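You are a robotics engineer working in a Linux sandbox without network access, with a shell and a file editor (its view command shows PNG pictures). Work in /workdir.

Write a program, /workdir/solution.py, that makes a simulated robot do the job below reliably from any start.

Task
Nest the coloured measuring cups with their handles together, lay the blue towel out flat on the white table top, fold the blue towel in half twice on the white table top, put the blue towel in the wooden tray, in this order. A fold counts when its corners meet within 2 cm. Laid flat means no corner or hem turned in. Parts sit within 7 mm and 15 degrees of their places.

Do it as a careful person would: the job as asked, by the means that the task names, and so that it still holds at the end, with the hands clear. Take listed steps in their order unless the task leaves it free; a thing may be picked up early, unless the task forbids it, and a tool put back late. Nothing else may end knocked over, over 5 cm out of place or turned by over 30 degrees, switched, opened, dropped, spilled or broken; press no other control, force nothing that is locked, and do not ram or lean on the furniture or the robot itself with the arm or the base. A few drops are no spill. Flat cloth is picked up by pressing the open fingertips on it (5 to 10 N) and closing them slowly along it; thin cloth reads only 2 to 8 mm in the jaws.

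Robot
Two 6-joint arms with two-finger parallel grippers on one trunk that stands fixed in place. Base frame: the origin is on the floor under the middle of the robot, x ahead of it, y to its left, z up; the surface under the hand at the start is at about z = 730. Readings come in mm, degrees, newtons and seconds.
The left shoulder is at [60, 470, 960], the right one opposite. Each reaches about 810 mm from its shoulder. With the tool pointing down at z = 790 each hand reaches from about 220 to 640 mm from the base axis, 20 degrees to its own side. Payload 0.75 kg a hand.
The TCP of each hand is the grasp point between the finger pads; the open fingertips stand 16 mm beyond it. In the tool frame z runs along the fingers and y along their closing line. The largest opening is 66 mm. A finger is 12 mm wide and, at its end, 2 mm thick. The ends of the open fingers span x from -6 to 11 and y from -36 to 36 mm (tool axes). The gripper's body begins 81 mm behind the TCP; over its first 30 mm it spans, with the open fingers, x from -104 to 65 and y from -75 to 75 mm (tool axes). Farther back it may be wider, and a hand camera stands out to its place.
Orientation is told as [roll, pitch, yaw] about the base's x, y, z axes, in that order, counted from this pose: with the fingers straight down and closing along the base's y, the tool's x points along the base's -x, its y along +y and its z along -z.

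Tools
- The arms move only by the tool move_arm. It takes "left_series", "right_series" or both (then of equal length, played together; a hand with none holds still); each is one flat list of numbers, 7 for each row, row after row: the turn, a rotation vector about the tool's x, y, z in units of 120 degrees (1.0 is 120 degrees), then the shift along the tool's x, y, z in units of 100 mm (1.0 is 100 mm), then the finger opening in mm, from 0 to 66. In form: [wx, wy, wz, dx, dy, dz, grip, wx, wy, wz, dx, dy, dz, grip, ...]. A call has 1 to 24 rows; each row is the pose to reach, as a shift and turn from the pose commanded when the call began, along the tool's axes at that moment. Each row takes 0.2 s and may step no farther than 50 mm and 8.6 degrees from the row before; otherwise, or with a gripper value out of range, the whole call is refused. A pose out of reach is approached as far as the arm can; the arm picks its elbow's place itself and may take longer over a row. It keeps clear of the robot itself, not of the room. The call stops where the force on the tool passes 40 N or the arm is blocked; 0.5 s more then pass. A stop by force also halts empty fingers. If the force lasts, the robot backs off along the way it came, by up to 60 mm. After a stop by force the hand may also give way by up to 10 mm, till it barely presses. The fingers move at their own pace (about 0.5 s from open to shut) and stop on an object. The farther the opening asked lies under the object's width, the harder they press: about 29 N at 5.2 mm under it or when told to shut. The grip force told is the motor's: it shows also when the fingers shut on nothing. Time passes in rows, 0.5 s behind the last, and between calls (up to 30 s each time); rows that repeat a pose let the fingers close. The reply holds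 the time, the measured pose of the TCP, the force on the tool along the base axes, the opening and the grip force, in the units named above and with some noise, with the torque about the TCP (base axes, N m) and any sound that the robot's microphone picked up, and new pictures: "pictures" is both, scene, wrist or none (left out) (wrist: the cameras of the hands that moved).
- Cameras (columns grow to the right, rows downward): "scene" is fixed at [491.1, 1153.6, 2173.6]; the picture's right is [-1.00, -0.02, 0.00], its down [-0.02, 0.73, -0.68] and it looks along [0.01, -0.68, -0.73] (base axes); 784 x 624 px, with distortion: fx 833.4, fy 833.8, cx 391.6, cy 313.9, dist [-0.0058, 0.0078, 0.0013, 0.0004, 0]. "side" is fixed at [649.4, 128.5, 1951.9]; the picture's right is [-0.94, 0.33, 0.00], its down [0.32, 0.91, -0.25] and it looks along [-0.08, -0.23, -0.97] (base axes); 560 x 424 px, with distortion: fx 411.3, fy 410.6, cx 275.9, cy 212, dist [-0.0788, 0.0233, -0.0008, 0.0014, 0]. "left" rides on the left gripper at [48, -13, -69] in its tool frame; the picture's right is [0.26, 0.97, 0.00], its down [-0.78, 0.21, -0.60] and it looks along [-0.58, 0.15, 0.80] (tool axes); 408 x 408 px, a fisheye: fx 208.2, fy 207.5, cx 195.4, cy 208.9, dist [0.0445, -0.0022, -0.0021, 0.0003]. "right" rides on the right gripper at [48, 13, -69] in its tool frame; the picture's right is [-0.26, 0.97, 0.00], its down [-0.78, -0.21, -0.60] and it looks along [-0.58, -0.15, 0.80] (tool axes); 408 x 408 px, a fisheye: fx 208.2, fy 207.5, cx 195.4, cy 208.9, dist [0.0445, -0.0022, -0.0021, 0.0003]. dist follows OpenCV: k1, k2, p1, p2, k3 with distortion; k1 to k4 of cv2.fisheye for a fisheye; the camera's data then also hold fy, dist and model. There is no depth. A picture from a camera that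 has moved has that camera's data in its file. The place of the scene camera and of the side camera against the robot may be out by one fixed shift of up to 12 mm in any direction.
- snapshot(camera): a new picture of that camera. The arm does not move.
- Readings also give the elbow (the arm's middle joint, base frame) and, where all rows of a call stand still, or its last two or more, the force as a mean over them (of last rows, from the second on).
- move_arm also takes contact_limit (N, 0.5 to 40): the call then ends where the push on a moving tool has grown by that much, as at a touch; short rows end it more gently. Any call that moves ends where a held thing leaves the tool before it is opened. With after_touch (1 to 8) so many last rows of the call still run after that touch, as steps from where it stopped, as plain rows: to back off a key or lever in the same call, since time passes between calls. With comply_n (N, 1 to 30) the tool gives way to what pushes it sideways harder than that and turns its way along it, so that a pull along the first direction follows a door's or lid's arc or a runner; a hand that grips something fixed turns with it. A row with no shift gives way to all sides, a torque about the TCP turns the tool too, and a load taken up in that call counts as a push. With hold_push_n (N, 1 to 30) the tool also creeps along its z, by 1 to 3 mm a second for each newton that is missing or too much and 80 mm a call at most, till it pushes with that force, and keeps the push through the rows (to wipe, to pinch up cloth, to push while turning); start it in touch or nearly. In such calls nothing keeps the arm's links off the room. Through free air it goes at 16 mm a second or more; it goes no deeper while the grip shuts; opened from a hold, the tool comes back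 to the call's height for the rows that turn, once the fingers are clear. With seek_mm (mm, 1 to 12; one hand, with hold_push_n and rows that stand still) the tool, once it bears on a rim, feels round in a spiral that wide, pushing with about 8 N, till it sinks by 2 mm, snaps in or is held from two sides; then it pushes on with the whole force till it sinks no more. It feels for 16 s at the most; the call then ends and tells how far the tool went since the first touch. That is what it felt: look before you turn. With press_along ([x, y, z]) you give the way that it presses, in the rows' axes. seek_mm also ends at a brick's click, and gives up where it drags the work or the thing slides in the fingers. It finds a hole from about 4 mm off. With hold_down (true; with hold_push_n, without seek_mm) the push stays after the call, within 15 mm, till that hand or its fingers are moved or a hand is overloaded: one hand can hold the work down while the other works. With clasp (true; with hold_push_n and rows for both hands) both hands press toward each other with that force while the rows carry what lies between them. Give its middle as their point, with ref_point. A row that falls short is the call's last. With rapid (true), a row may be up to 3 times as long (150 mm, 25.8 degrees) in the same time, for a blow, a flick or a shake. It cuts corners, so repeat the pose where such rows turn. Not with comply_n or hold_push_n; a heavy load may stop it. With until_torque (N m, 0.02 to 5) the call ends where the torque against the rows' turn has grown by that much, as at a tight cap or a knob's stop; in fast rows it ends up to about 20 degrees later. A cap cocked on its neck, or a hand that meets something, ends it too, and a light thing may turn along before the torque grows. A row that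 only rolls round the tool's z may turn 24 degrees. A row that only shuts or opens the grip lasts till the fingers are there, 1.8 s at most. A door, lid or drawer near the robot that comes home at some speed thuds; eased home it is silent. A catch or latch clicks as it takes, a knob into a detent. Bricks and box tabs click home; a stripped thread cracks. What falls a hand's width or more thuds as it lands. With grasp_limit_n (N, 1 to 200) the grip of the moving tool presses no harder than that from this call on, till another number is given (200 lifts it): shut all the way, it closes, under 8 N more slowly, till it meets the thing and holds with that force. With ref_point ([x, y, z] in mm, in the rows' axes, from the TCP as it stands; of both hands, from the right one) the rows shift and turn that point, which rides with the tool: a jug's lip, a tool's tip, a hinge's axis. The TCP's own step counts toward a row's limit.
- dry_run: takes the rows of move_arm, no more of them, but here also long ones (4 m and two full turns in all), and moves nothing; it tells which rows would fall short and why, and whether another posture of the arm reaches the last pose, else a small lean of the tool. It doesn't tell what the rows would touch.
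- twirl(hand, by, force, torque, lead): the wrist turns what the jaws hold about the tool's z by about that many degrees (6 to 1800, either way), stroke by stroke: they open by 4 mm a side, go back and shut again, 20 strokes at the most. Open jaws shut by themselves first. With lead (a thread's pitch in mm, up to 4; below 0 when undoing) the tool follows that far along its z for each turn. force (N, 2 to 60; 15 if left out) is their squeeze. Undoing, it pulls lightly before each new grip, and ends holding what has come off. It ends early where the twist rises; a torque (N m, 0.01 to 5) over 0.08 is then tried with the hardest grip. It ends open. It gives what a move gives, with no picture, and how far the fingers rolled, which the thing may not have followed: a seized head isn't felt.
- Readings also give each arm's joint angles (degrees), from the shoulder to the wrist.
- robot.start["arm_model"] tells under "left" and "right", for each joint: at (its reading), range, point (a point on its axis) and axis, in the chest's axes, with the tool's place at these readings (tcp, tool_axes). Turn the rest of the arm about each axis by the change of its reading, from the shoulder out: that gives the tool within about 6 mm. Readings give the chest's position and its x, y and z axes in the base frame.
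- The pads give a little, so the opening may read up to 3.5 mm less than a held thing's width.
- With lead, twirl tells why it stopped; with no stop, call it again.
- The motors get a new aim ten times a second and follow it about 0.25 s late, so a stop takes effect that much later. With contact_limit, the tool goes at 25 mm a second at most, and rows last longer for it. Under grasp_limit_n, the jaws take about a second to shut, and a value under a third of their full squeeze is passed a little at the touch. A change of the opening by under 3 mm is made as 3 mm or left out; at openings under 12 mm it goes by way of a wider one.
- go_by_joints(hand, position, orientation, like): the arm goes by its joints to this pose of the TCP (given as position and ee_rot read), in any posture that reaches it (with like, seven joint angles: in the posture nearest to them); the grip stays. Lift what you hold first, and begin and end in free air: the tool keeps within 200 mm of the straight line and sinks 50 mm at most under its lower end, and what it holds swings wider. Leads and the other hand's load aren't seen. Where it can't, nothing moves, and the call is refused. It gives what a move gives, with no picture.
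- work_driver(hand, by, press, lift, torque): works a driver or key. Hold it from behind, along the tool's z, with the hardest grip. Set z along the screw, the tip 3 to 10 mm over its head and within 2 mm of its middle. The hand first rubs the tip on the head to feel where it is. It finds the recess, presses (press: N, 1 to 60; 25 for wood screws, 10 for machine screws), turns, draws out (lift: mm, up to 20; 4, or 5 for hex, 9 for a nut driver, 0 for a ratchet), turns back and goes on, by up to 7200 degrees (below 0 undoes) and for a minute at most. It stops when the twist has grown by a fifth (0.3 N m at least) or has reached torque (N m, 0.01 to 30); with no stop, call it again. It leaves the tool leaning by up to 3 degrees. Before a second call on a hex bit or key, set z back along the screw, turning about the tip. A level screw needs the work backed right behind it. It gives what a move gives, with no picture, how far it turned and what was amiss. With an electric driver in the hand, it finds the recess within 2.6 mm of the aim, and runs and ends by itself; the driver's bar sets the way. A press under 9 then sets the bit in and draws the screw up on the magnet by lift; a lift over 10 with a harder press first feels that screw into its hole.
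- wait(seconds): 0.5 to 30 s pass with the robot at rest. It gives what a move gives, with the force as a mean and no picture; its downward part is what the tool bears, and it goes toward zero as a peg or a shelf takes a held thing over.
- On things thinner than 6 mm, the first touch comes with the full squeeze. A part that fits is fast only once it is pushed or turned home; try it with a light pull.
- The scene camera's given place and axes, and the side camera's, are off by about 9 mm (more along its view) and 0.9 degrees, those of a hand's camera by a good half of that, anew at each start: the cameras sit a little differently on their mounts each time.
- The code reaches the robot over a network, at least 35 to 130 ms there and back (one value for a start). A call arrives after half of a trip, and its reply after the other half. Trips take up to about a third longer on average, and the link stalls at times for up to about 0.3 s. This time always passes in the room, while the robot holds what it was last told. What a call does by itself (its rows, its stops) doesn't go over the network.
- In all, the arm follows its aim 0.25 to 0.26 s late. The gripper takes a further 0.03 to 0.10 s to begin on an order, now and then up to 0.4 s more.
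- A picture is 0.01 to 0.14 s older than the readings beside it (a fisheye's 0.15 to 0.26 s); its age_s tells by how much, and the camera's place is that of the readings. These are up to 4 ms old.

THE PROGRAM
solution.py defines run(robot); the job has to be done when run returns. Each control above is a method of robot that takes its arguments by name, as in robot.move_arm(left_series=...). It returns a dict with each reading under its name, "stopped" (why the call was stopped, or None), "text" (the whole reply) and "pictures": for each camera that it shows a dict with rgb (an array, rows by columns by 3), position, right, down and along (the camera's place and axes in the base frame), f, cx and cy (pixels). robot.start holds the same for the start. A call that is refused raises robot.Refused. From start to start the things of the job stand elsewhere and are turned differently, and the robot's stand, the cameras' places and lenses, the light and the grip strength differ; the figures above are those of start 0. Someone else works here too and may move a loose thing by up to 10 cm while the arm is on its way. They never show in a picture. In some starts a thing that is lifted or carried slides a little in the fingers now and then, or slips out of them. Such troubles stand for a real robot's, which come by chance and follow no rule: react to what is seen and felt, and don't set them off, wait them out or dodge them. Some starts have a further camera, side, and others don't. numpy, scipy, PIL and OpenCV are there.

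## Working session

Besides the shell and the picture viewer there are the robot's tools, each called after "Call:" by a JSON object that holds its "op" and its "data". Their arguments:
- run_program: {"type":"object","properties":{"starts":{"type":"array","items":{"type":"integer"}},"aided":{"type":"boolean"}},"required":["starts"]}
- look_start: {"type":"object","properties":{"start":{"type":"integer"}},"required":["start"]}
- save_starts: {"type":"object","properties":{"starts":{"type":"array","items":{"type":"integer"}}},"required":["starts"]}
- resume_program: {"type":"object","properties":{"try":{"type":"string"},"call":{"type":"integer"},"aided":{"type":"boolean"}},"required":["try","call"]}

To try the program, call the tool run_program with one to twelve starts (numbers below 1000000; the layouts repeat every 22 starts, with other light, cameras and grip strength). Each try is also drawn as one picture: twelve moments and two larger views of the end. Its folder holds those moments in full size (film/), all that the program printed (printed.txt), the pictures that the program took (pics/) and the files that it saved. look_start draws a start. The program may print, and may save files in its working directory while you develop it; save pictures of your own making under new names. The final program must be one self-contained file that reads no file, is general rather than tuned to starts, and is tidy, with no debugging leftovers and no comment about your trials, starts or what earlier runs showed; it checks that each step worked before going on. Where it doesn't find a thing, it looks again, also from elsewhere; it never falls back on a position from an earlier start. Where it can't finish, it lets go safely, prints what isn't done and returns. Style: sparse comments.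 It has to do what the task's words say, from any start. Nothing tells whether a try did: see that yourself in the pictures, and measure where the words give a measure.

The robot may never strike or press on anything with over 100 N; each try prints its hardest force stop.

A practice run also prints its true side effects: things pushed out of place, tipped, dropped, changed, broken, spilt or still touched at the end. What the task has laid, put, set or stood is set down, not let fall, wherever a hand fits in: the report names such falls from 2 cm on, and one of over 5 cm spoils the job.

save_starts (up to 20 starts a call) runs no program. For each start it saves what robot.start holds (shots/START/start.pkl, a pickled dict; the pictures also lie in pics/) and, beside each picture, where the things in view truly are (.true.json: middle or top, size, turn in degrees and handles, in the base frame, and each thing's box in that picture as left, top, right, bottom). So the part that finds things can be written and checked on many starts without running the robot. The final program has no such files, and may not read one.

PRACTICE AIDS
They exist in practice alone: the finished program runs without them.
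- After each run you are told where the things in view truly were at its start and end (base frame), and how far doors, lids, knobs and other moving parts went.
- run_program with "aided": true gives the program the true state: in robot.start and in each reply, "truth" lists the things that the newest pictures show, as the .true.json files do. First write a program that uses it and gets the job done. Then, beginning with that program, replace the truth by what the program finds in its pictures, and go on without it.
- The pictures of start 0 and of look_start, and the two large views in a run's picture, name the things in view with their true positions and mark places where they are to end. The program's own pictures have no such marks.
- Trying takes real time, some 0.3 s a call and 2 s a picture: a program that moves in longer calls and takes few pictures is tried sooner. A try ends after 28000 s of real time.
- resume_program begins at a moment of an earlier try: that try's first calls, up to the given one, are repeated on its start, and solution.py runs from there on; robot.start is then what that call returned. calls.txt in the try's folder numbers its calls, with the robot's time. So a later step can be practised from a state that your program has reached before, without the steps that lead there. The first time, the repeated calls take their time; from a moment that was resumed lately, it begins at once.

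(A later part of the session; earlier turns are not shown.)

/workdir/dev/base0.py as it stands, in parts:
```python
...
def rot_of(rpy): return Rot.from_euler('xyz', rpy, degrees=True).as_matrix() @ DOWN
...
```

```bash
cd /workdir; ls -R runs/003_start0 | head -80; cut -c1-400 runs/003_start0/printed.txt | head -190; head -20 runs/003_start0/calls.txt
```

```text
runs/003_start0:
calls.txt
film
film.png
log.pkl
pics
printed.txt
solution.py

runs/003_start0/film:
00_0s.png
01_10s.png
02_15s.png
03_25s.png
04_36s.png
05_41s.png
06_51s.png
07_56s.png
08_69s.png
09_82s.png
10_89s.png
11_89s.png

runs/003_start0/pics:
000_left.json
000_left.png
000_right.json
000_right.png
000_scene.json
000_scene.png
000_side.json
000_side.png
004_left.json
004_left.png
004_scene.json
004_scene.png
075_left.json
075_left.png
076_left.json
076_left.png
077_left.json
077_left.png
079_left.json
079_left.png
080_left.json
080_left.png
081_left.json
081_left.png
083_left.json
083_left.png
084_left.json
084_left.png
086_left.json
086_left.png
087_left.json
087_left.png
088_left.json
088_left.png
090_left.json
090_left.png
091_left.json
091_left.png
092_left.json
092_left.png
095_scene.json
095_scene.png
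/workdir/runs/003_start0 ['Refused', 'start']
t: 1.6
left_position: [342.0, 93.4, 997.6]
left_ee_rot: [0.7, 0.4, 0.0]
left_ft_force: [0.7, -1.0, 1.1]
left_mean force: [0.86, -0.76, 0.55]
left_torque: [0.02, 0.08, -0.01]
left_width: 66.0
left_grasp_force: 0.0
left_joint angles: [53.2, 23.4, 0.0, 69.4, 0.0, 88.0, 53.2]
left_elbow: [164.0, 330.9, 1212.1]
right_position: [341.0, -241.3, 1095.6]
right_ee_rot: [-0.3, 0.2, 0.0]
right_ft_force: [0.6, 0.2, 1.7]
right_mean force: [0.68, 0.24, 0.93]
right_torque: [-0.04, 0.11, 0.04]
right_width: 66.0
right_grasp_force: 0.0
right_joint angles: [39.2, 1.2, 0.0, 81.8, 0.0, 97.4, 39.1]
right_elbow: [110.8, -428.0, 1258.9]
chest position: [0.1, 0.0, 959.9]
chest axes: [[1.0, 0.0, 0.0], [0.0, 1.0, 0.0], [0.0, 0.0, 1.0]]
t: 2.8
left_position: [418.0, 168.6, 898.8]
left_ee_rot: [0.3, 0.4, 0.0]
left_ft_force: [0.7, 0.1, 2.1]
left_torque: [0.02, 0.09, 0.03]
left_width: 66.0
left_grasp_force: 0.0
left_joint angles: [40.1, 26.7, 0.0, 83.3, 0.1, 70.5, 40.0]
left_elbow: [204.0, 349.0, 1201.0]
right_position: [341.0, -241.3, 1095.6]
right_ee_rot: [-0.3, 0.2, 0.0]
right_ft_force: [0.8, 0.5, 1.0]
right_torque: [-0.02, 0.07, 0.03]
right_width: 66.0
right_grasp_force: 0.1
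right_joint angles: [39.2, 1.2, 0.0, 81.8, 0.0, 97.4, 39.1]
right_elbow: [110.8, -428.0, 1258.9]
chest position: [0.1, 0.0, 959.9]
chest axes: [[1.0, 0.0, 0.0], [0.0, 1.0, 0.0], [0.0, 0.0, 1.0]]
t: 4.1
left_position: [418.3, 169.0, 897.6]
left_ee_rot: [0.3, 0.4, -0.1]
left_ft_force: [-0.4, -1.2, 2.2]
left_torque: [0.04, 0.13, 0.0]
left_width: 66.0
left_grasp_force: 0.1
left_joint angles: [40.0, 26.8, 0.0, 83.5, 0.1, 70.3, 39.9]
left_elbow: [204.0, 349.0, 1201.0]
right_position: [398.6, -249.2, 950.5]
right_ee_rot: [0.0, -0.1, 0.1]
right_ft_force: [-0.2, 0.5, 2.1]
right_torque: [-0.05, 0.09, -0.02]
right_width: 66.0
right_grasp_force: 0.0
right_joint angles: [33.1, 11.6, 0.0, 96.3, 0.0, 72.1, 33.0]
right_elbow: [159.0, -404.8, 1242.1]
chest position: [0.1, 0.0, 959.9]
chest axes: [[1.0, 0.0, 0.0], [0.0, 1.0, 0.0], [0.0, 0.0, 1.0]]
go left t 5.0 cmd [420. 170. 880.] err [-1.9 -0.3 -0.7] [ 0.3  0.4 -0.1] F [0.7, -0.5, 2.7] w 66.0 q [40.0, 28.0, 0.0, 85.2, 0.1, 67.4, 39.8] None
t: 5.0
left_position: [418.1, 169.7, 879.3]
left_ee_rot: [0.3, 0.4, -0.1]
left_ft_force: [0.7, -0.5, 2.7]
left_torque: [0.05, 0.08, 0.02]
left_width: 66.0
left_grasp_force: 0.0
left_joint angles: [40.0, 28.0, 0.0, 85.2, 0.1, 67.4, 39.8]
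left_elbow: [207.8, 346.0, 1196.9]
right_position: [398.5, -249.3, 948.5]
right_ee_rot: [-0.2, 0.2, 0.1]
right_ft_force: [-1.2, -0.5, 0.7]
right_torque: [-0.01, 0.02, -0.02]
right_width: 66.0
right_grasp_force: 0.1
right_joint angles: [33.1, 11.8, 0.0, 96.3, 0.0, 72.1, 32.9]
right_elbow: [159.9, -404.9, 1240.9]
left joints allow a turn about the tool's z of: [210.0, -130.0]
chest position: [0.1, 0.0, 959.9]
chest axes: [[1.0, 0.0, 0.0], [0.0, 1.0, 0.0], [0.0, 0.0, 1.0]]
dict_keys(['stopped', 'text', 't', 'left_position', 'left_ee_rot', 'left_ft_force', 'left_torque', 'left_width', 'left_grasp_force', 'left_joint angles', 'left_elbow', 'right_position', 'right_ee_rot', 'right_ft_force', 'right_torque', 'right_width', 'right_grasp_force', 'right_joint angles', 'right_elbow', "left joints allow a turn about the tool's z of", 'chest position', 'chest axes', 'truth', 
step0 left t 5.8 cmd [422. 170. 880.] err [-3.9  0.3 -3.8] [ 0.5  0.6 -0.1] F [-3.0, 1.7, 2.0] w 66.0 q [39.9, 28.3, 0.0, 85.2, 0.1, 67.3, 39.8] None
step0 left t 6.7 cmd [424. 170. 880.] err [-5.6  0.7 -5.3] [ 0.6  0.7 -0.1] F [-5.3, 4.6, -0.2] w 66.0 q [39.9, 28.6, 0.0, 85.2, 0.1, 67.3, 39.7] None
step0 left t 7.5 cmd [426. 170. 880.] err [-4.4  1.1 -6.4] [ 0.5  0.7 -0.1] F [-6.0, 4.9, -0.6] w 66.0 q [39.6, 28.9, 0.0, 84.7, 0.1, 67.2, 39.4] None
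step0 left t 8.4 cmd [428. 170. 880.] err [-4.3  0.3 -6.2] [ 0.5  0.7 -0.1] F [-5.8, 3.9, -0.7] w 66.0 q [39.5, 29.3, 0.0, 84.0, 0.1, 67.6, 39.3] None
step0 left t 9.3 cmd [430. 170. 880.] err [-4.2  0.7 -5.9] [ 0.5  0.7 -0.1] F [-5.5, 3.5, -0.3] w 66.0 q [39.3, 29.6, 0.0, 83.5, 0.1, 67.8, 39.1] None
step0 left t 10.1 cmd [432. 170. 880.] err [-4.3  0.8 -5.8] [ 0.6  0.7 -0.1] F [-5.1, 4.2, -0.1] w 66.0 q [39.1, 29.8, 0.0, 83.1, 0.1, 68.0, 38.9] None
step0 left t 11.0 cmd [430. 170. 880.] err [-2.2  0.8 -5.8] [ 0.5  0.7 -0.1] F [-2.1, 2.3, 0.1] w 66.0 q [39.1, 29.8, 0.0, 83.1, 0.1, 68.0, 38.9] None
step0 left t 11.8 cmd [428. 170. 880.] err [-0.3  0.9 -6. ] [ 0.6  0.7 -0.1] F [2.1, -1.7, 1.3] w 66.0 q [39.1, 29.8, 0.0, 83.1, 0.1, 68.1, 38.9] None
step0 left t 12.6 cmd [426. 170. 880.] err [-0.8  2.6 -9. ] [ 0.9  1.1 -0.1] F [3.5, -2.3, 1.4] w 66.0 q [39.2, 29.9, 0.0, 83.7, 0.0, 67.9, 39.0] None
step0 left t 13.5 cmd [424. 170. 880.] err [ -1.4   2.2 -11.1] [ 1.1  1.3 -0.1] F [3.4, -2.7, 0.0] w 66.0 q [39.4, 29.9, 0.0, 84.1, 0.0, 67.7, 39.3] None
step0 left t 14.3 cmd [422. 170. 880.] err [ -1.7   2.1 -13.2] [ 1.2  1.5 -0. ] F [4.6, -3.3, 0.1] w 66.0 q [39.5, 29.9, 0.0, 84.6, 0.0, 67.5, 39.4] None
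step0 left t 15.2 cmd [420. 170. 880.] err [ -1.6   2.5 -15.5] [ 1.3  1.6 -0. ] F [4.3, -3.8, -0.7] w 66.0 q [39.7, 29.8, 0.0, 85.1, 0.0, 67.2, 39.6] None
step0 left t 16.0 cmd [418. 170. 880.] err [ -2.    3.  -17.3] [ 1.5  1.9 -0. ] F [6.3, -3.8, -1.0] w 66.0 q [39.8, 29.8, 0.0, 85.5, 0.0, 67.1, 39.7] None
step0 left t 16.9 cmd [416. 170. 880.] err [ -2.5   3.3 -19.5] [ 1.7  2.  -0. ] F [6.7, -5.3, -2.0] w 66.0 q [40.0, 29.8, 0.0, 86.0, 0.0, 66.9, 39.9] None
step0 left t 17.7 cmd [414. 170. 880.] err [ -2.2   3.9 -20.7] [ 1.8  2.1 -0. ] F [7.1, -5.4, -1.8] w 66.0 q [40.1, 29.7, 0.0, 86.5, 0.0, 66.6, 40.0] None
step0 left t 18.6 cmd [412. 170. 880.] err [ -2.    3.  -19.9] [ 1.8  2.1 -0. ] F [6.7, -5.4, -0.6] w 66.0 q [40.3, 29.4, 0.0, 86.8, 0.0, 66.5, 40.2] None
step0 left t 19.4 cmd [414. 170. 880.] err [ -4.    3.  -19.8] [ 1.7  2.  -0. ] F [2.4, -3.3, -2.0] w 66.0 q [40.3, 29.4, 0.0, 86.9, 0.0, 66.5, 40.2] None
step0 left t 20.2 cmd [416. 170. 880.] err [ -5.9   3.  -19.6] [ 1.7  2.  -0. ] F [0.0, -0.7, -2.0] w 66.0 q [40.3, 29.3, 0.0, 86.8, 0.0, 66.5, 40.2] None
step0 left t 21.1 cmd [418. 170. 880.] err [ -6.3   2.6 -17.5] [ 1.5  1.8 -0. ] F [-3.1, 0.6, -2.7] w 66.0 q [40.2, 29.3, 0.0, 86.4, 0.0, 66.7, 40.1] None
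step0 left t 21.9 cmd [420. 170. 880.] err [ -5.7   2.3 -15.2] [ 1.3  1.5 -0.1] F [-3.0, 2.3, -1.6] w 66.0 q [40.1, 29.3, 0.0, 86.0, 0.0, 66.8, 39.9] None
step1 left t 22.8 cmd [420. 172. 880.] err [ -4.2   0.9 -14.6] [ 1.2  1.5 -0.1] F [-1.2, 0.5, -2.4] w 66.0 q [39.9, 29.3, 0.0, 85.9, 0.0, 66.8, 39.7] None
step1 left t 23.6 cmd [420. 174. 880.] err [ -3.4  -0.1 -14.4] [ 1.2  1.5 -0.1] F [2.8, -2.6, -0.9] w 66.0 q [39.7, 29.3, 0.0, 85.9, 0.0, 66.8, 39.5] None
step1 left t 24.5 cmd [420. 176. 880.] err [ -3.1  -0.7 -14.7] [ 1.3  1.5 -0.1] F [4.5, -4.1, -0.9] w 66.0 q [39.5, 29.3, 0.0, 85.9, 0.0, 66.8, 39.4] None
step1 left t 25.3 cmd [420. 178. 880.] err [ -3.4   0.8 -17. ] [ 1.5  1.9 -0.1] F [5.5, -4.4, -0.6] w 66.0 q [39.2, 29.2, 0.0, 86.5, 0.0, 66.7, 39.0] None
step1 left t 26.2 cmd [420. 180. 880.] err [ -4.3   0.4 -18.9] [ 1.6  2.  -0.1] F [5.8, -6.3, -1.1] w 66.0 q [39.1, 29.2, 0.0, 86.9, 0.0, 66.5, 38.9] None
step1 left t 27.0 cmd [420. 182. 880.] err [ -3.8   0.5 -19.7] [ 1.7  2.1 -0.1] F [7.3, -6.1, -1.8] w 66.0 q [38.9, 29.2, 0.0, 87.2, 0.0, 66.4, 38.7] None
step1 left t 27.8 cmd [420. 180. 880.] err [ -3.8   2.5 -19.6] [ 1.7  2.1 -0.1] F [3.2, -1.7, -1.3] w 66.0 q [38.9, 29.2, 0.0, 87.2, 0.0, 66.4, 38.7] None
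step1 left t 28.7 cmd [420. 178. 880.] err [ -3.7   4.4 -19.4] [ 1.7  2.1 -0. ] F [2.2, -2.3, -1.7] w 66.0 q [38.9, 29.1, 0.0, 87.2, 0.0, 66.4, 38.8] None
step1 left t 29.6 cmd [420. 176. 880.] err [ -4.7   5.3 -19.3] [ 1.7  2.  -0. ] F [-1.4, 2.2, -2.9] w 66.0 q [39.1, 29.1, 0.0, 87.2, 0.0, 66.4, 39.0] None
step1 left t 30.4 cmd [420. 174. 880.] err [ -4.    4.5 -16.9] [ 1.4  1.7 -0.1] F [-2.1, 1.4, -2.7] w 66.0 q [39.3, 29.1, 0.0, 86.7, 0.0, 66.5, 39.2] None
step1 left t 31.2 cmd [420. 172. 880.] err [ -4.1   4.4 -15.4] [ 1.3  1.6 -0.1] F [-2.9, 2.1, -2.5] w 66.0 q [39.5, 29.1, 0.0, 86.4, 0.0, 66.7, 39.4] None
step1 left t 32.1 cmd [420. 170. 880.] err [ -3.4   4.1 -13.6] [ 1.2  1.4 -0. ] F [-4.0, 2.9, -1.3] w 66.0 q [39.7, 29.1, 0.0, 86.0, 0.0, 66.8, 39.6] None
step1 left t 33.0 cmd [420. 168. 880.] err [ -3.5   4.3 -12.2] [ 1.1  1.3 -0. ] F [-2.7, 3.9, -1.2] w 66.0 q [39.8, 29.1, 0.0, 85.7, 0.0, 66.9, 39.8] None
step1 left t 33.9 cmd [420. 166. 880.] err [-2.6  4.3 -9.8] [ 0.9  1.1 -0. ] F [-4.8, 3.4, -1.2] w 66.0 q [40.0, 29.1, 0.0, 85.2, 0.0, 67.1, 39.9] None
step1 left t 34.7 cmd [420. 164. 880.] err [-3.3  4.1 -8.8] [ 0.8  1.  -0. ] F [-4.7, 4.2, -0.5] w 66.0 q [40.2, 29.1, 0.0, 85.0, 0.0, 67.2, 40.1] None
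step1 left t 35.6 cmd [420. 162. 880.] err [-2.1  4.1 -6.2] [ 0.6  0.7 -0. ] F [-5.4, 4.8, -0.8] w 66.0 q [40.3, 29.1, 0.0, 84.4, 0.0, 67.5, 40.3] None
step1 left t 36.4 cmd [420. 164. 880.] err [-2.1  2.  -6.2] [ 0.6  0.7 -0. ] F [-1.1, 1.1, 0.9] w 66.0 q [40.3, 29.1, 0.0, 84.4, 0.0, 67.5, 40.3] None
step1 left t 37.3 cmd [420. 166. 880.] err [-2.1  0.  -6.3] [ 0.6  0.7 -0. ] F [1.3, -0.8, 0.9] w 66.0 q [40.3, 29.1, 0.0, 84.4, 0.0, 67.5, 40.3] None
step1 left t 38.1 cmd [420. 168. 880.] err [-1.7 -0.2 -7. ] [ 0.7  0.9 -0.1] F [2.6, -2.6, 0.9] w 66.0 q [40.1, 29.1, 0.0, 84.6, 0.0, 67.5, 40.0] None
step1 left t 39.0 cmd [420. 170. 880.] err [-2.5  0.  -9.1] [ 0.9  1.  -0.1] F [2.4, -2.4, 0.8] w 66.0 q [40.0, 29.1, 0.0, 85.0, 0.0, 67.3, 39.9] None
step2 left t 39.8 cmd [420. 170. 882.] err [ -2.2   0.5 -11.2] [ 0.9  1.1 -0.1] F [2.0, -3.4, -0.2] w 66.0 q [39.9, 29.1, 0.0, 85.1, 0.0, 67.3, 39.8] None
step2 left t 40.8 cmd [420. 170. 884.] err [ -2.5   0.6 -13.5] [ 1.   1.1 -0.1] F [2.8, -1.0, -1.0] w 66.0 q [39.9, 29.1, 0.0, 85.1, 0.0, 67.3, 39.8] None
step2 left t 41.7 cmd [420. 170. 886.] err [ -3.3   1.3 -15.2] [ 1.2  1.4 -0.1] F [1.9, -3.3, -0.7] w 66.0 q [39.9, 29.1, 0.0, 85.1, 0.0, 67.6, 39.8] None
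step2 left t 42.6 cmd [420. 170. 888.] err [ -4.3   2.3 -16.8] [ 1.4  1.7 -0.1] F [-2.0, 1.3, -2.5] w 66.0 q [39.9, 29.1, 0.0, 85.1, 0.0, 68.1, 39.8] None
step2 left t 43.4 cmd [420. 170. 890.] err [ -4.8   2.7 -18.3] [ 1.6  1.9 -0. ] F [-1.7, 0.5, -2.2] w 66.0 q [39.9, 29.1, 0.0, 85.0, 0.0, 68.4, 39.8] None
step2 left t 44.3 cmd [420. 170. 892.] err [ -5.1   3.  -20.1] [ 1.6  1.9 -0. ] F [-0.7, 0.5, -3.4] w 66.0 q [39.9, 29.0, 0.0, 85.0, 0.0, 68.6, 39.8] None
step2 left t 45.1 cmd [420. 170. 890.] err [ -5.    2.9 -17.9] [ 1.6  1.9 -0.1] F [-0.5, 0.5, -2.1] w 66.0 q [39.9, 29.0, 0.0, 84.9, 0.0, 68.6, 39.8] None
step2 left t 46.0 cmd [420. 170. 888.] err [ -3.9   2.5 -15.8] [ 1.4  1.7 -0.1] F [1.4, -2.3, -0.6] w 66.0 q [39.9, 29.0, 0.0, 84.9, 0.0, 68.3, 39.8] None
step2 left t 46.9 cmd [420. 170. 886.] err [ -3.6   2.  -13.9] [ 1.3  1.5 -0.1] F [2.8, -3.7, 0.7] w 66.0 q [39.9, 29.0, 0.0, 84.9, 0.0, 68.1, 39.8] None
step2 left t 47.8 cmd [420. 170. 884.] err [ -2.6   1.3 -12.2] [ 1.1  1.3 -0.1] F [3.4, -3.5, 0.4] w 66.0 q [39.9, 29.0, 0.0, 85.0, 0.0, 67.7, 39.8] None
step2 left t 48.6 cmd [420. 170. 882.] err [ -2.6   1.3 -10.3] [ 1.1  1.3 -0.1] F [1.4, -1.3, -0.1] w 66.0 q [39.9, 29.0, 0.0, 85.0, 0.0, 67.6, 39.8] None
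step2 left t 49.4 cmd [420. 170. 880.] err [-2.3  1.  -9.1] [ 0.9  1.1 -0. ] F [3.0, -3.2, 0.9] w 66.0 q [39.9, 29.0, 0.0, 85.2, 0.0, 67.3, 39.8] None
step2 left t 50.3 cmd [420. 170. 878.] err [-1.6  0.4 -7.4] [ 0.7  0.8 -0. ] F [1.7, -2.6, 1.8] w 66.0 q [39.9, 29.0, 0.0, 85.2, 0.0, 66.9, 39.8] None
step2 left t 51.2 cmd [420. 170. 876.] err [-1.1  0.1 -5.6] [ 0.6  0.7 -0. ] F [1.1, -1.3, 1.2] w 66.0 q [39.9, 29.0, 0.0, 85.3, 0.0, 66.7, 39.8] None
step2 left t 52.1 cmd [420. 170. 874.] err [-1.3  0.6 -4.8] [ 0.6  0.7 -0. ] F [1.9, -2.2, 2.2] w 66.0 q [39.9, 29.0, 0.0, 85.5, 0.0, 66.3, 39.8] None
step2 left t 53.0 cmd [420. 170. 872.] err [-0.8  0.2 -3.1] [ 0.4  0.5 -0. ] F [0.7, 0.3, 3.3] w 66.0 q [39.9, 29.0, 0.0, 85.6, 0.0, 66.1, 39.8] None
step2 left t 53.8 cmd [420. 170. 874.] err [-1.5  0.7 -6.4] [ 0.5  0.6 -0. ] F [0.7, -1.2, 2.0] w 66.0 q [39.9, 29.0, 0.0, 85.8, 0.0, 66.0, 39.8] None
step2 left t 54.6 cmd [420. 170. 876.] err [-2.1  1.2 -8.4] [ 0.7  0.8 -0. ] F [-2.5, 1.4, -0.7] w 66.0 q [39.9, 29.0, 0.0, 85.8, 0.0, 66.2, 39.8] None
step2 left t 55.5 cmd [420. 170. 878.] err [ -3.    1.7 -10.3] [ 0.8  1.  -0. ] F [-2.6, 1.3, -0.3] w 66.0 q [39.9, 29.0, 0.0, 85.8, 0.0, 66.5, 39.8] None
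step2 left t 56.4 cmd [420. 170. 880.] err [ -3.3   2.4 -12.3] [ 1.   1.2 -0. ] F [-2.6, 0.9, -0.5] w 66.0 q [39.9, 29.0, 0.0, 85.8, 0.0, 66.8, 39.8] None
real 43.00211548805237
view left t 58.0 cmd [420. 170. 950.] err [ -2.6   1.3 -24.4] [ 1.9  2.3 -0.1] F [0.2, -0.5, -4.4] w 66.0 q [39.9, 26.3, 0.0, 78.6, 0.0, 78.1, 39.7] None
view left t 59.9 cmd [420. 170. 850.] err [-0.7  0.3 -2.8] [ 0.3  0.3 -0. ] F [0.5, -1.0, 2.8] w 66.0 q [39.8, 30.8, 0.0, 87.2, 0.0, 62.6, 39.8] None
view left t 61.7 cmd [520. 170. 850.] err [-5.   0.7 -7.6] [ 0.5  0.8 -0.1] F [-8.8, 5.8, -0.2] w 66.0 q [33.3, 46.7, 0.0, 58.9, 0.1, 75.4, 33.2] None
view left t 64.2 cmd [520. 170. 850.] err [-3.5  0.4 -7.9] [0.6 0.9 0.2] F [-2.1, -0.2, 1.4] w 66.0 q [33.3, 47.1, 0.0, 58.1, 0.0, 75.9, -11.5] None
view left t 66.7 cmd [520. 170. 850.] err [-2.3  1.8 -7.9] [0.7 0.8 0.1] F [-1.8, 0.6, 0.8] w 66.0 q [33.1, 47.1, 0.0, 58.1, -0.2, 75.8, -56.7] None
view left t 68.5 cmd [450. 100. 850.] err [ -2.9   5.7 -26. ] [ 2.2  1.9 -0.1] F [7.4, -7.0, -1.5] w 66.0 q [43.4, 46.6, 0.0, 62.8, -0.3, 73.6, -46.6] None
view left t 72.2 cmd [450. 100. 850.] err [ -5.4   5.5 -25.6] [ 1.9  2.2 -0. ] F [2.4, -2.7, -3.0] w 66.0 q [43.4, 46.2, 0.0, 63.4, 0.1, 73.3, 43.3] None
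view left t 74.0 cmd [350. 100. 850.] err [ -1.5   5.9 -21.9] [2.  1.8 0.1] F [6.0, -5.6, -1.6] w 66.0 q [51.6, 33.3, 0.0, 86.8, 0.2, 62.6, 51.5] None
view left t 76.4 cmd [350. 100. 850.] err [ -3.2   4.4 -20.9] [ 1.8  1.8 -0.4] F [3.0, -4.1, -2.5] w 66.0 q [51.8, 33.1, 0.0, 87.0, 0.3, 62.3, 96.1] None
view left t 78.3 cmd [350. 200. 850.] err [ -4.2   2.  -14.3] [ 1.4  1.6 -0.1] F [5.0, -5.4, -2.5] w 66.0 q [43.1, 20.8, 0.0, 107.0, 0.1, 54.3, 87.9] None
view left t 81.9 cmd [350. 200. 850.] err [ -3.9   2.3 -14.1] [1.3 1.3 0.1] F [3.0, -4.3, -1.6] w 66.0 q [43.1, 20.7, 0.0, 107.1, 0.0, 54.1, -1.8] None
view left t 84.6 cmd [300. 200. 850.] err [ -1.    2.7 -12.4] [1.5 1.3 0.3] F [2.7, -2.3, -3.3] w 66.0 q [48.3, 15.6, 0.0, 115.0, -0.2, 51.4, -51.4] None
view left t 86.8 cmd [350.  50. 850.] err [-0.7  4.  -7.3] [ 0.8  0.4 -0.1] F [-4.9, 7.0, -0.8] w 66.0 q [55.2, 38.4, 0.0, 74.3, -0.1, 68.2, -4.9] None
view left t 88.9 cmd [450.  50. 900.] err [ -4.9   4.2 -25.2] [ 2.   2.  -0.1] F [-1.8, 0.4, -2.0] w 66.0 q [39.8, 38.1, 0.0, 72.4, 25.9, 57.1, -20.3] None
{'stopped': None, 'text': 'left hand would fall short: row 1 (row 1: the arm is stretched; short by 218.0 mm and 0.0 degrees; no clear posture reaches the last pose from here)', 'left hand would fall short': 'row 1 (row 1: the arm is stretched; short by 218.0 mm and 0.0 degrees; no clear posture reaches the last pose from here)', 'truth': [{'name': 'plastic measure', 'centre': [636.0, 111.0, 753.0
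taken dict_keys(['stopped', 'text', 'taken', 'truth', 'pictures'])
real 72.90758275985718
1 1.6 s wait
2 2.8 s go_by_joints
3 4.1 s go_by_joints
4 5.0 s move_arm
5 5.8 s move_arm
6 6.7 s move_arm
7 7.5 s move_arm
8 8.4 s move_arm
9 9.3 s move_arm
10 10.1 s move_arm
11 11.0 s move_arm
12 11.8 s move_arm
13 12.6 s move_arm
14 13.5 s move_arm
15 14.3 s move_arm
16 15.2 s move_arm
17 16.0 s move_arm
18 16.9 s move_arm
19 17.7 s move_arm
20 18.6 s move_arm
```

```bash
cd /workdir; cat > dev/kin0.py <<'E'
import numpy as np, math
from scipy.spatial.transform import Rotation as Rot
J=[0,1,3,4,5,6]
def rodr(a,t):
    K=np.array([[0,-a[2],a[1]],[a[2],0,-a[0]],[-a[1],a[0],0]])
    return np.eye(3)+math.sin(t)*K+(1-math.cos(t))*K@K
class Kin:
    def __init__(s,m,chest):
        s.at=np.array(m['at'])[J]; s.pt=np.array(m['point'])[J]+chest; ax=np.array(m['axis'])[J]; s.ax=ax/np.linalg.norm(ax,axis=1)[:,None]
        s.tcp=np.array(m['tcp'])+chest; s.R0=Rot.from_matrix(np.array(m['tool_axes']).T).as_matrix(); s.range=np.array(m['range'])[J]
    def fk(s,q,jac=False):
        R=np.eye(3); t=np.zeros(3); A=[];P=[]
        for i in range(6):
            A.append(R@s.ax[i]); P.append(R@s.pt[i]+t)
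            Q=rodr(s.ax[i],math.radians(q[i]-s.at[i])); t=R@(s.pt[i]-Q@s.pt[i])+t; R=R@Q
        p=R@s.tcp+t
        if jac:
            A=np.array(A);P=np.array(P)
            return p,R@s.R0,np.vstack([np.cross(A,p-P).T*math.pi/180,A.T])
        return p,R@s.R0
    def ik(s,p,R,q):
        q=np.array(q,float)
        for _ in range(50):
            p1,R1,Jm=s.fk(q,True)
            e=np.r_[p-p1,Rot.from_matrix(R@R1.T).as_rotvec(degrees=True)]
            if np.abs(e).max()<1e-4:break
            d=np.linalg.solve(Jm.T@Jm+1e-4*np.eye(6),Jm.T@e); q+=d*min(1,15/np.abs(d).max())
        return q
E
cat > tmp/an1.py <<'E'
import sys; sys.path.insert(0,'dev')
from base0 import *; from kin0 import *
import pickle
np.set_printoptions(precision=2,suppress=True,linewidth=200)
L=pickle.load(open('runs/003_start0/log.pkl','rb'))
st=L[0]['r']; k=Kin(st['arm_model']['left'],np.array([0,0,960.]))
print(k.fk(np.zeros(6)))
for e in L:
    r=e['r']; q=np.array(r['left_joint angles'])[J]
    p,R=k.fk(q); qc=k.ik(*e['cmd']['left'],q); qr=k.ik(np.array(r['left_position']),rot_of(r['left_ee_rot']),q)
    print(e['tag'],(p-r['left_position']),qc,'q-qc',q-qc,qr-qc)
E
python3 tmp/an1.py
```

```text
(array([ 119.49,  469.96, 1759.77]), array([[ 1.,  0., -0.],
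       [-0.,  1., -0.],
       [ 0.,  0.,  1.]]))
start [ 0.09 -0.38 -0.36] [53.15 23.32 69.46  0.08 88.02 53.09] q-qc [ 0.05  0.08 -0.06 -0.08 -0.02  0.11] [0. 0. 0. 0. 0. 0.]
wait [-0.01 -0.28 -0.36] [53.15 23.32 69.46  0.08 88.02 53.09] q-qc [ 0.05  0.08 -0.06 -0.08 -0.02  0.11] [ 0.06  0.05 -0.07 -0.14  0.05  0.06]
joints [-0.04 -0.43  0.06] [39.8  26.39 83.58  0.03 70.06 39.74] q-qc [ 0.3   0.31 -0.28  0.07  0.44  0.26] [ 0.28  0.29 -0.23  0.03  0.44  0.27]
joints [-0.17  0.1  -0.54] [39.8  26.39 83.58  0.03 70.06 39.74] q-qc [ 0.2   0.41 -0.08  0.07  0.24  0.16] [ 0.22  0.36 -0.11  0.03  0.25  0.11]
go [-0.44 -0.2  -0.34] [39.8  27.83 85.27  0.03 66.93 39.73] q-qc [ 0.2   0.17 -0.07  0.07  0.47  0.07] [ 0.17  0.14 -0.09  0.03  0.45  0.05]
step0 [ 0.02 -0.12  0.31] [39.64 28.11 84.8   0.03 67.12 39.58] q-qc [0.26 0.19 0.4  0.07 0.18 0.22] [0.28 0.21 0.44 0.   0.14 0.17]
step0 [-0.62 -0.23 -0.63] [39.49 28.38 84.33  0.03 67.32 39.42] q-qc [ 0.41  0.22  0.87  0.07 -0.02  0.28] [ 0.38  0.13  0.88 -0.01 -0.09  0.28]
step0 [-0.18 -0.47  0.38] [39.33 28.66 83.85  0.03 67.52 39.27] q-qc [ 0.27  0.24  0.85  0.07 -0.32  0.13] [ 0.21  0.29  0.83  0.06 -0.27  0.08]
step0 [-0.29 -0.25  0.25] [39.18 28.94 83.37  0.03 67.72 39.12] q-qc [ 0.32  0.36  0.63  0.07 -0.12  0.18] [ 0.28  0.38  0.64  0.06 -0.16  0.15]
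step0 [-0.09 -0.41 -0.13] [39.03 29.23 82.89  0.03 67.92 38.97] q-qc [ 0.27  0.37  0.61  0.07 -0.12  0.13] [ 0.23  0.32  0.67  0.06 -0.14  0.11]
step0 [ 0.   -0.    0.03] [38.88 29.51 82.4   0.03 68.12 38.81] q-qc [ 0.22  0.29  0.7   0.07 -0.12  0.09] [ 0.26  0.32  0.65 -0.03 -0.05  0.17]
step0 [-0.1  -0.    0.03] [39.03 29.23 82.89  0.03 67.92 38.97] q-qc [ 0.07  0.57  0.21  0.07  0.08 -0.07] [ 0.07  0.58  0.2   0.06  0.07 -0.05]
step0 [-0.27  0.12  0.24] [39.18 28.94 83.37  0.03 67.72 39.12] q-qc [-0.08  0.86 -0.27  0.07  0.38 -0.22] [-0.05  0.9  -0.29 -0.03  0.32 -0.14]
step0 [-0.25 -0.21 -0.45] [39.33 28.66 83.85  0.03 67.52 39.27] q-qc [-0.13  1.24 -0.15 -0.03  0.38 -0.27] [-0.18  1.18 -0.15 -0.01  0.39 -0.29]
step0 [ 0.12 -0.11 -0.24] [39.49 28.38 84.33  0.03 67.32 39.42] q-qc [-0.09  1.52 -0.23 -0.03  0.38 -0.12] [-0.09  1.49 -0.23 -0.03  0.45 -0.19]
step0 [ 0.26  0.71 -0.5 ] [39.64 28.11 84.8   0.03 67.12 39.58] q-qc [-0.14  1.79 -0.2  -0.03  0.38 -0.18] [-0.08  1.77 -0.26  0.03  0.42 -0.11]
step0 [-0.13  0.09  0.26] [39.8  27.83 85.27  0.03 66.93 39.73] q-qc [-0.1   1.97 -0.17 -0.03  0.27 -0.13] [-0.12  2.02 -0.2   0.02  0.24 -0.15]
step0 [0.27 0.21 0.21] [39.95 27.55 85.74  0.03 66.74 39.89] q-qc [-0.15  2.25 -0.24 -0.03  0.36 -0.19] [-0.15  2.28 -0.26  0.07  0.39 -0.21]
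step0 [0.06 0.06 0.09] [40.11 27.28 86.2   0.03 66.55 40.05] q-qc [-0.11  2.52 -0.2  -0.03  0.35 -0.15] [-0.11  2.5  -0.15 -0.02  0.27 -0.13]
step0 [-0.03 -0.08 -0.22] [40.27 27.01 86.66  0.03 66.36 40.21] q-qc [-0.17  2.69 -0.16 -0.03  0.24 -0.21] [-0.18  2.66 -0.16 -0.03  0.26 -0.2 ]
step0 [0.07 0.15 0.01] [40.43 26.74 87.12  0.03 66.17 40.37] q-qc [-0.13  2.66 -0.32 -0.03  0.33 -0.17] [-0.12  2.73 -0.43 -0.02  0.47 -0.14]
step0 [-0.37  0.53 -0.55] [40.27 27.01 86.66  0.03 66.36 40.21] q-qc [ 0.03  2.39  0.24 -0.03  0.14 -0.01] [ 0.04  2.36  0.17 -0.    0.1   0.01]
step0 [0.11 0.04 0.51] [40.11 27.28 86.2   0.03 66.55 40.05] q-qc [ 0.19  2.02  0.6  -0.03 -0.05  0.15] [ 0.19  2.09  0.59 -0.   -0.05  0.16]
step0 [0.25 0.01 0.26] [39.95 27.55 85.74  0.03 66.74 39.89] q-qc [ 0.25  1.75  0.66 -0.03 -0.04  0.21] [ 0.25  1.72  0.76  0.02 -0.14  0.22]
step0 [-0.34 -0.33 -0.19] [39.8  27.83 85.27  0.03 66.93 39.73] q-qc [ 0.3   1.47  0.73 -0.03 -0.13  0.17] [ 0.25  1.41  0.79 -0.04 -0.21  0.15]
step1 [-0.36 -0.06 -0.33] [39.61 27.6  85.66  0.03 66.77 39.55] q-qc [ 0.29  1.7   0.24 -0.03  0.03  0.15] [0.23 1.68 0.19 0.04 0.04 0.1 ]
step1 [-0.13  0.19 -0.53] [39.42 27.37 86.05  0.03 66.61 39.36] q-qc [ 0.28  1.93 -0.15 -0.03  0.19  0.14] [ 0.26  1.89 -0.2   0.03  0.23  0.13]
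step1 [ 0.6   0.03 -0.23] [39.23 27.15 86.43  0.03 66.46 39.17] q-qc [ 0.27  2.15 -0.53 -0.03  0.34  0.23] [ 0.33  2.06 -0.42 -0.06  0.34  0.24]
step1 [0.18 0.26 0.11] [39.04 26.92 86.81  0.03 66.3  38.97] q-qc [ 0.16  2.28 -0.31 -0.03  0.4   0.03] [ 0.17  2.32 -0.36  0.04  0.46  0.03]
step1 [0.33 0.29 0.15] [38.84 26.7  87.18  0.03 66.15 38.78] q-qc [ 0.26  2.5  -0.28 -0.03  0.35  0.12] [ 0.29  2.49 -0.24  0.02  0.31  0.16]
step1 [-0.24  0.31 -0.42] [38.65 26.48 87.55  0.03 66.   38.59] q-qc [ 0.25  2.72 -0.35 -0.03  0.4   0.11] [ 0.25  2.71 -0.43 -0.01  0.42  0.13]
step1 [-0.24  0.31 -0.52] [38.84 26.7  87.18  0.03 66.15 38.78] q-qc [ 0.06  2.5   0.02 -0.03  0.25 -0.08] [ 0.06  2.48 -0.06 -0.01  0.28 -0.07]
step1 [-0.21  0.3   0.08] [39.04 26.92 86.81  0.03 66.3  38.97] q-qc [-0.14  2.18  0.39 -0.03  0.1  -0.17] [-0.13  2.26  0.26 -0.01  0.18 -0.16]
step1 [-0.21  0.16 -0.02] [39.23 27.15 86.43  0.03 66.46 39.17] q-qc [-0.13  1.95  0.77 -0.03 -0.06 -0.17] [-0.12  1.97  0.74 -0.06 -0.08 -0.12]
step1 [ 0.05  0.11 -0.13] [39.42 27.37 86.05  0.03 66.61 39.36] q-qc [-0.12  1.73  0.65 -0.03 -0.11 -0.16] [-0.11  1.68  0.7  -0.01 -0.18 -0.23]
step1 [-0.08  0.32 -0.23] [39.61 27.6  85.66  0.03 66.77 39.55] q-qc [-0.11  1.5   0.74 -0.03 -0.07 -0.15] [-0.1   1.46  0.76  0.01 -0.15 -0.22]
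step1 [-0.31  0.14 -0.17] [39.8  27.83 85.27  0.03 66.93 39.73] q-qc [-0.1   1.27  0.73 -0.03 -0.13 -0.13] [-0.11  1.3   0.64 -0.03 -0.1  -0.11]
step1 [ 0.32  0.45 -0.17] [39.98 28.06 84.88  0.03 67.09 39.92] q-qc [-0.18  1.04  0.82 -0.03 -0.19 -0.12] [-0.12  1.06  0.76 -0.01 -0.11 -0.13]
step1 [ 0.01 -0.17 -0.22] [40.17 28.29 84.49  0.03 67.25 40.11] q-qc [-0.17  0.81  0.71 -0.03 -0.15 -0.21] [-0.2   0.8   0.68  0.02 -0.06 -0.22]
step1 [ 0.25  0.29 -0.27] [40.36 28.52 84.09  0.03 67.42 40.29] q-qc [-0.16  0.58  0.91 -0.03 -0.22 -0.19] [-0.14  0.56  0.88  0.04 -0.16 -0.16]
step1 [ 0.29  0.17 -0.02] [40.54 28.76 83.69  0.03 67.58 40.48] q-qc [-0.24  0.34  0.71 -0.03 -0.08 -0.18] [-0.21  0.29  0.8  -0.   -0.16 -0.21]
step1 [ 0.29  0.27 -0.02] [40.36 28.52 84.09  0.03 67.42 40.29] q-qc [-0.06  0.58  0.31 -0.03  0.08  0.01] [-0.02  0.54  0.38 -0.    0.01 -0.02]
step1 [0.29 0.27 0.08] [40.17 28.29 84.49  0.03 67.25 40.11] q-qc [ 0.13  0.81 -0.09 -0.03  0.25  0.19] [ 0.17  0.78 -0.02 -0.    0.16  0.17]
step1 [ 0.1   0.44 -0.16] [39.98 28.06 84.88  0.03 67.09 39.92] q-qc [ 0.12  1.04 -0.28 -0.03  0.41  0.08] [ 0.13  1.05 -0.33  0.05  0.42  0.01]
step1 [ 0.24 -0.14  0.04] [39.8  27.83 85.27  0.03 66.93 39.73] q-qc [ 0.2   1.27 -0.27 -0.03  0.37  0.17] [ 0.22  1.21 -0.16 -0.05  0.3   0.13]
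step2 [ 0.03  0.34 -0.33] [39.8  27.68 85.12  0.03 67.24 39.73] q-qc [ 0.1   1.42 -0.02 -0.03  0.06  0.07] [ 0.12  1.4  -0.05  0.01  0.07  0.01]
step2 [ 0.33  0.24 -0.03] [39.8  27.53 84.96  0.03 67.55 39.73] q-qc [ 0.1   1.57  0.14 -0.03 -0.25  0.07] [ 0.17  1.56  0.15 -0.07 -0.23  0.08]
step2 [ 0.33  0.21 -0.3 ] [39.8  27.38 84.79  0.03 67.86 39.74] q-qc [ 0.1   1.72  0.31 -0.03 -0.26  0.06] [ 0.15  1.72  0.24 -0.03 -0.12  0.04]
step2 [-0.01  0.33 -0.64] [39.8  27.23 84.63  0.03 68.17 39.74] q-qc [ 0.1   1.87  0.47 -0.03 -0.07  0.06] [ 0.12  1.81  0.43  0.01 -0.04 -0.01]
step2 [ 0.12  0.24 -0.63] [39.8  27.09 84.46  0.03 68.48 39.74] q-qc [ 0.1   2.01  0.54 -0.03 -0.08  0.06] [ 0.13  1.98  0.46 -0.01  0.04  0.1 ]
step2 [0.   0.29 0.01] [39.8  26.94 84.29  0.03 68.8  39.74] q-qc [ 0.1   2.06  0.71 -0.03 -0.2   0.06] [ 0.12  2.03  0.74 -0.01 -0.29  0.1 ]
step2 [0.33 0.03 0.27] [39.8  27.09 84.46  0.03 68.48 39.74] q-qc [ 0.1   1.91  0.44 -0.03  0.12  0.06] [ 0.13  1.9   0.52 -0.01  0.07  0.  ]
step2 [ 0.04 -0.24  0.13] [39.8  27.23 84.63  0.03 68.17 39.74] q-qc [ 0.1   1.77  0.27 -0.03  0.13  0.06] [ 0.07  1.77  0.3   0.01  0.13 -0.06]
step2 [ 0.27 -0.19  0.2 ] [39.8  27.38 84.79  0.03 67.86 39.74] q-qc [ 0.1   1.62  0.11 -0.03  0.24  0.06] [ 0.11  1.59  0.2  -0.04  0.19  0.01]
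step2 [-0.09 -0.02 -0.01] [39.8  27.53 84.96  0.03 67.55 39.73] q-qc [ 0.1   1.47  0.04 -0.03  0.15  0.07] [ 0.09  1.5  -0.01 -0.01  0.21 -0.02]
step2 [ 0.18 -0.25  0.08] [39.8  27.68 85.12  0.03 67.24 39.73] q-qc [ 0.1   1.32 -0.12 -0.03  0.36  0.07] [ 0.09  1.36 -0.16 -0.01  0.5  -0.02]
step2 [-0.18  0.1  -0.09] [39.8  27.83 85.27  0.03 66.93 39.73] q-qc [ 0.1   1.17 -0.07 -0.03  0.37  0.07] [ 0.08  1.17 -0.09  0.02  0.34  0.07]
step2 [ 0.19 -0.19  0.18] [39.8  27.98 85.43  0.03 66.62 39.73] q-qc [ 0.1   1.02 -0.23 -0.03  0.28  0.07] [ 0.1   0.98 -0.13 -0.03  0.21  0.1 ]
step2 [-0.21  0.02 -0.1 ] [39.8  28.14 85.58  0.03 66.31 39.73] q-qc [ 0.1   0.86 -0.28 -0.03  0.39  0.07] [ 0.08  0.86 -0.29 -0.01  0.36  0.08]
step2 [ 0.19 -0.65  0.13] [39.8  28.3  85.73  0.03 66.01 39.73] q-qc [ 0.1   0.7  -0.23 -0.03  0.29  0.07] [ 0.05  0.71 -0.21 -0.01  0.42  0.05]
step2 [-0.21 -0.33 -0.05] [39.8  28.45 85.87  0.03 65.7  39.73] q-qc [ 0.1   0.55 -0.27 -0.03  0.4   0.07] [ 0.04  0.51 -0.23  0.01  0.36  0.03]
step2 [-0.11 -0.33  0.31] [39.8  28.3  85.73  0.03 66.01 39.73] q-qc [ 0.1   0.7   0.07 -0.03 -0.01  0.07] [ 0.05  0.71  0.12  0.   -0.05  0.05]
step2 [-0.04 -0.38  0.32] [39.8  28.14 85.58  0.03 66.31 39.73] q-qc [ 0.1   0.86  0.22 -0.03 -0.11  0.07] [ 0.06  0.91  0.21 -0.03 -0.05  0.07]
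step2 [ 0.05 -0.21  0.24] [39.8  27.98 85.43  0.03 66.62 39.73] q-qc [ 0.1   1.02  0.37 -0.03 -0.12  0.07] [ 0.06  1.01  0.43  0.03 -0.16  0.05]
step2 [-0.45 -0.24  0.26] [39.8  27.83 85.27  0.03 66.93 39.73] q-qc [ 0.1   1.17  0.53 -0.03 -0.13  0.07] [ 0.03  1.22  0.49  0.   -0.15  0.02]
view [-0.02 -0.08  0.3 ] [39.8  23.66 78.09  0.03 78.28 39.74] q-qc [ 0.1   2.64  0.51 -0.03 -0.18 -0.04] [ 0.08  2.66  0.54  0.01 -0.22 -0.06]
view [-0.01  0.39 -0.63] [39.8  30.32 87.31  0.03 62.4  39.73] q-qc [ 0.    0.48 -0.11 -0.03  0.2   0.07] [ 0.04  0.38 -0.06 -0.04  0.11  0.06]
view [ 0.08 -0.   -0.44] [33.11 46.45 57.78  0.03 75.8  33.05] q-qc [ 0.19  0.25  1.12  0.07 -0.4   0.15] [ 0.22  0.19  1.16  0.02 -0.4   0.11]
view [-0.14 -0.16  0.07] [ 33.12  46.46  57.76  -0.01  75.82 -11.93] q-qc [0.18 0.64 0.34 0.01 0.08 0.43] [ 0.17  0.71  0.23 -0.02  0.18  0.38]
view [0.34 0.42 0.07] [ 33.12  46.45  57.78  -0.04  75.79 -56.91] q-qc [-0.02  0.65  0.32 -0.16  0.01  0.21] [ 0.03  0.71  0.23 -0.15  0.12  0.17]
view [-0.3  -0.1  -0.31] [ 43.5   43.68  62.98  -0.03  73.36 -46.53] q-qc [-0.1   2.92 -0.18 -0.27  0.24 -0.07] [-0.12  2.86 -0.14 -0.31  0.17 -0.09]
view [ 0.5  -0.08  0.08] [43.48 43.68 62.99  0.03 73.36 43.43] q-qc [-0.08  2.52  0.41  0.07 -0.06 -0.13] [-0.08  2.46  0.54  0.14 -0.1  -0.16]
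view [-0.32 -0.43 -0.08] [51.9  30.57 86.86  0.04 62.59 51.83] q-qc [-0.3   2.73 -0.06  0.16  0.01 -0.33] [-0.38  2.7  -0.03  0.19  0.02 -0.4 ]
view [ 0.05 -0.32 -0.38] [51.9  30.55 86.89  0.05 62.54 96.83] q-qc [-0.1   2.55  0.11  0.25 -0.24 -0.73] [-0.14  2.51  0.1   0.31 -0.12 -0.69]
view [ 0.27 -0.02  0.07] [ 42.94  18.71 107.03   0.06  54.25  87.86] q-qc [ 0.16  2.09 -0.03  0.04  0.05  0.04] [0.19 2.06 0.03 0.03 0.01 0.07]
view [ 0.3  -0.31  0.13] [ 42.95  18.74 106.99  -0.    54.31  -2.09] q-qc [ 0.15  1.96  0.11  0.   -0.21  0.29] [ 0.17  1.93  0.19 -0.07 -0.22  0.32]
view [ 0.14 -0.31  0.44] [ 48.38  13.44 115.41  -0.05  51.18 -51.64] q-qc [-0.08  2.16 -0.41 -0.15  0.22  0.24] [-0.12  2.18 -0.32 -0.1   0.13  0.26]
view [ 0.14  0.12 -0.12] [55.38 37.95 73.59 -0.   68.5  -4.67] q-qc [-0.18  0.45  0.71 -0.1  -0.3  -0.23] [-0.16  0.47  0.64 -0.08 -0.22 -0.23]
view [-0.34 -0.11  0.14] [ 39.71  36.11  71.52  26.13  57.2  -20.3 ] q-qc [ 0.09  1.99  0.88 -0.23 -0.1  -0.  ] [ 0.07  2.04  0.82 -0.27 -0.09  0.02]
```

```bash
cd /workdir; cat > dev/mont.py <<'E'
import sys, cv2, numpy as np
def mont(files,out,cols=4,size=None,label=True):
    ims=[]
    for f in files:
        im=cv2.imread(f) if isinstance(f,str) else f
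        if size: im=cv2.resize(im,(size,int(size*im.shape[0]/im.shape[1])),interpolation=cv2.INTER_CUBIC if size>im.shape[1] else cv2.INTER_AREA)
        im=np.ascontiguousarray(im)
        if label and isinstance(f,str): cv2.putText(im,f.split('/')[-1][:-4],(4,14),0,0.5,(0,255,0),1)
        ims.append(im)
    H=max(i.shape[0] for i in ims); W=max(i.shape[1] for i in ims)
    ims=[np.pad(i,((0,H-i.shape[0]),(0,W-i.shape[1]),(0,0))) for i in ims]
    cols=min(cols,len(ims))
    while len(ims)%cols: ims.append(np.zeros_like(ims[0]))
    cv2.imwrite(out,np.vstack([np.hstack(ims[i:i+cols]) for i in range(0,len(ims),cols)]))
if __name__=='__main__':
    mont(sys.argv[4:],sys.argv[1],int(sys.argv[2]),int(sys.argv[3]) or None)
E
python3 dev/mont.py tmp/m.png 3 600 runs/003_start0/pics/{076,077,079,083,084,087}_left.png
```

```text
(no output)
```

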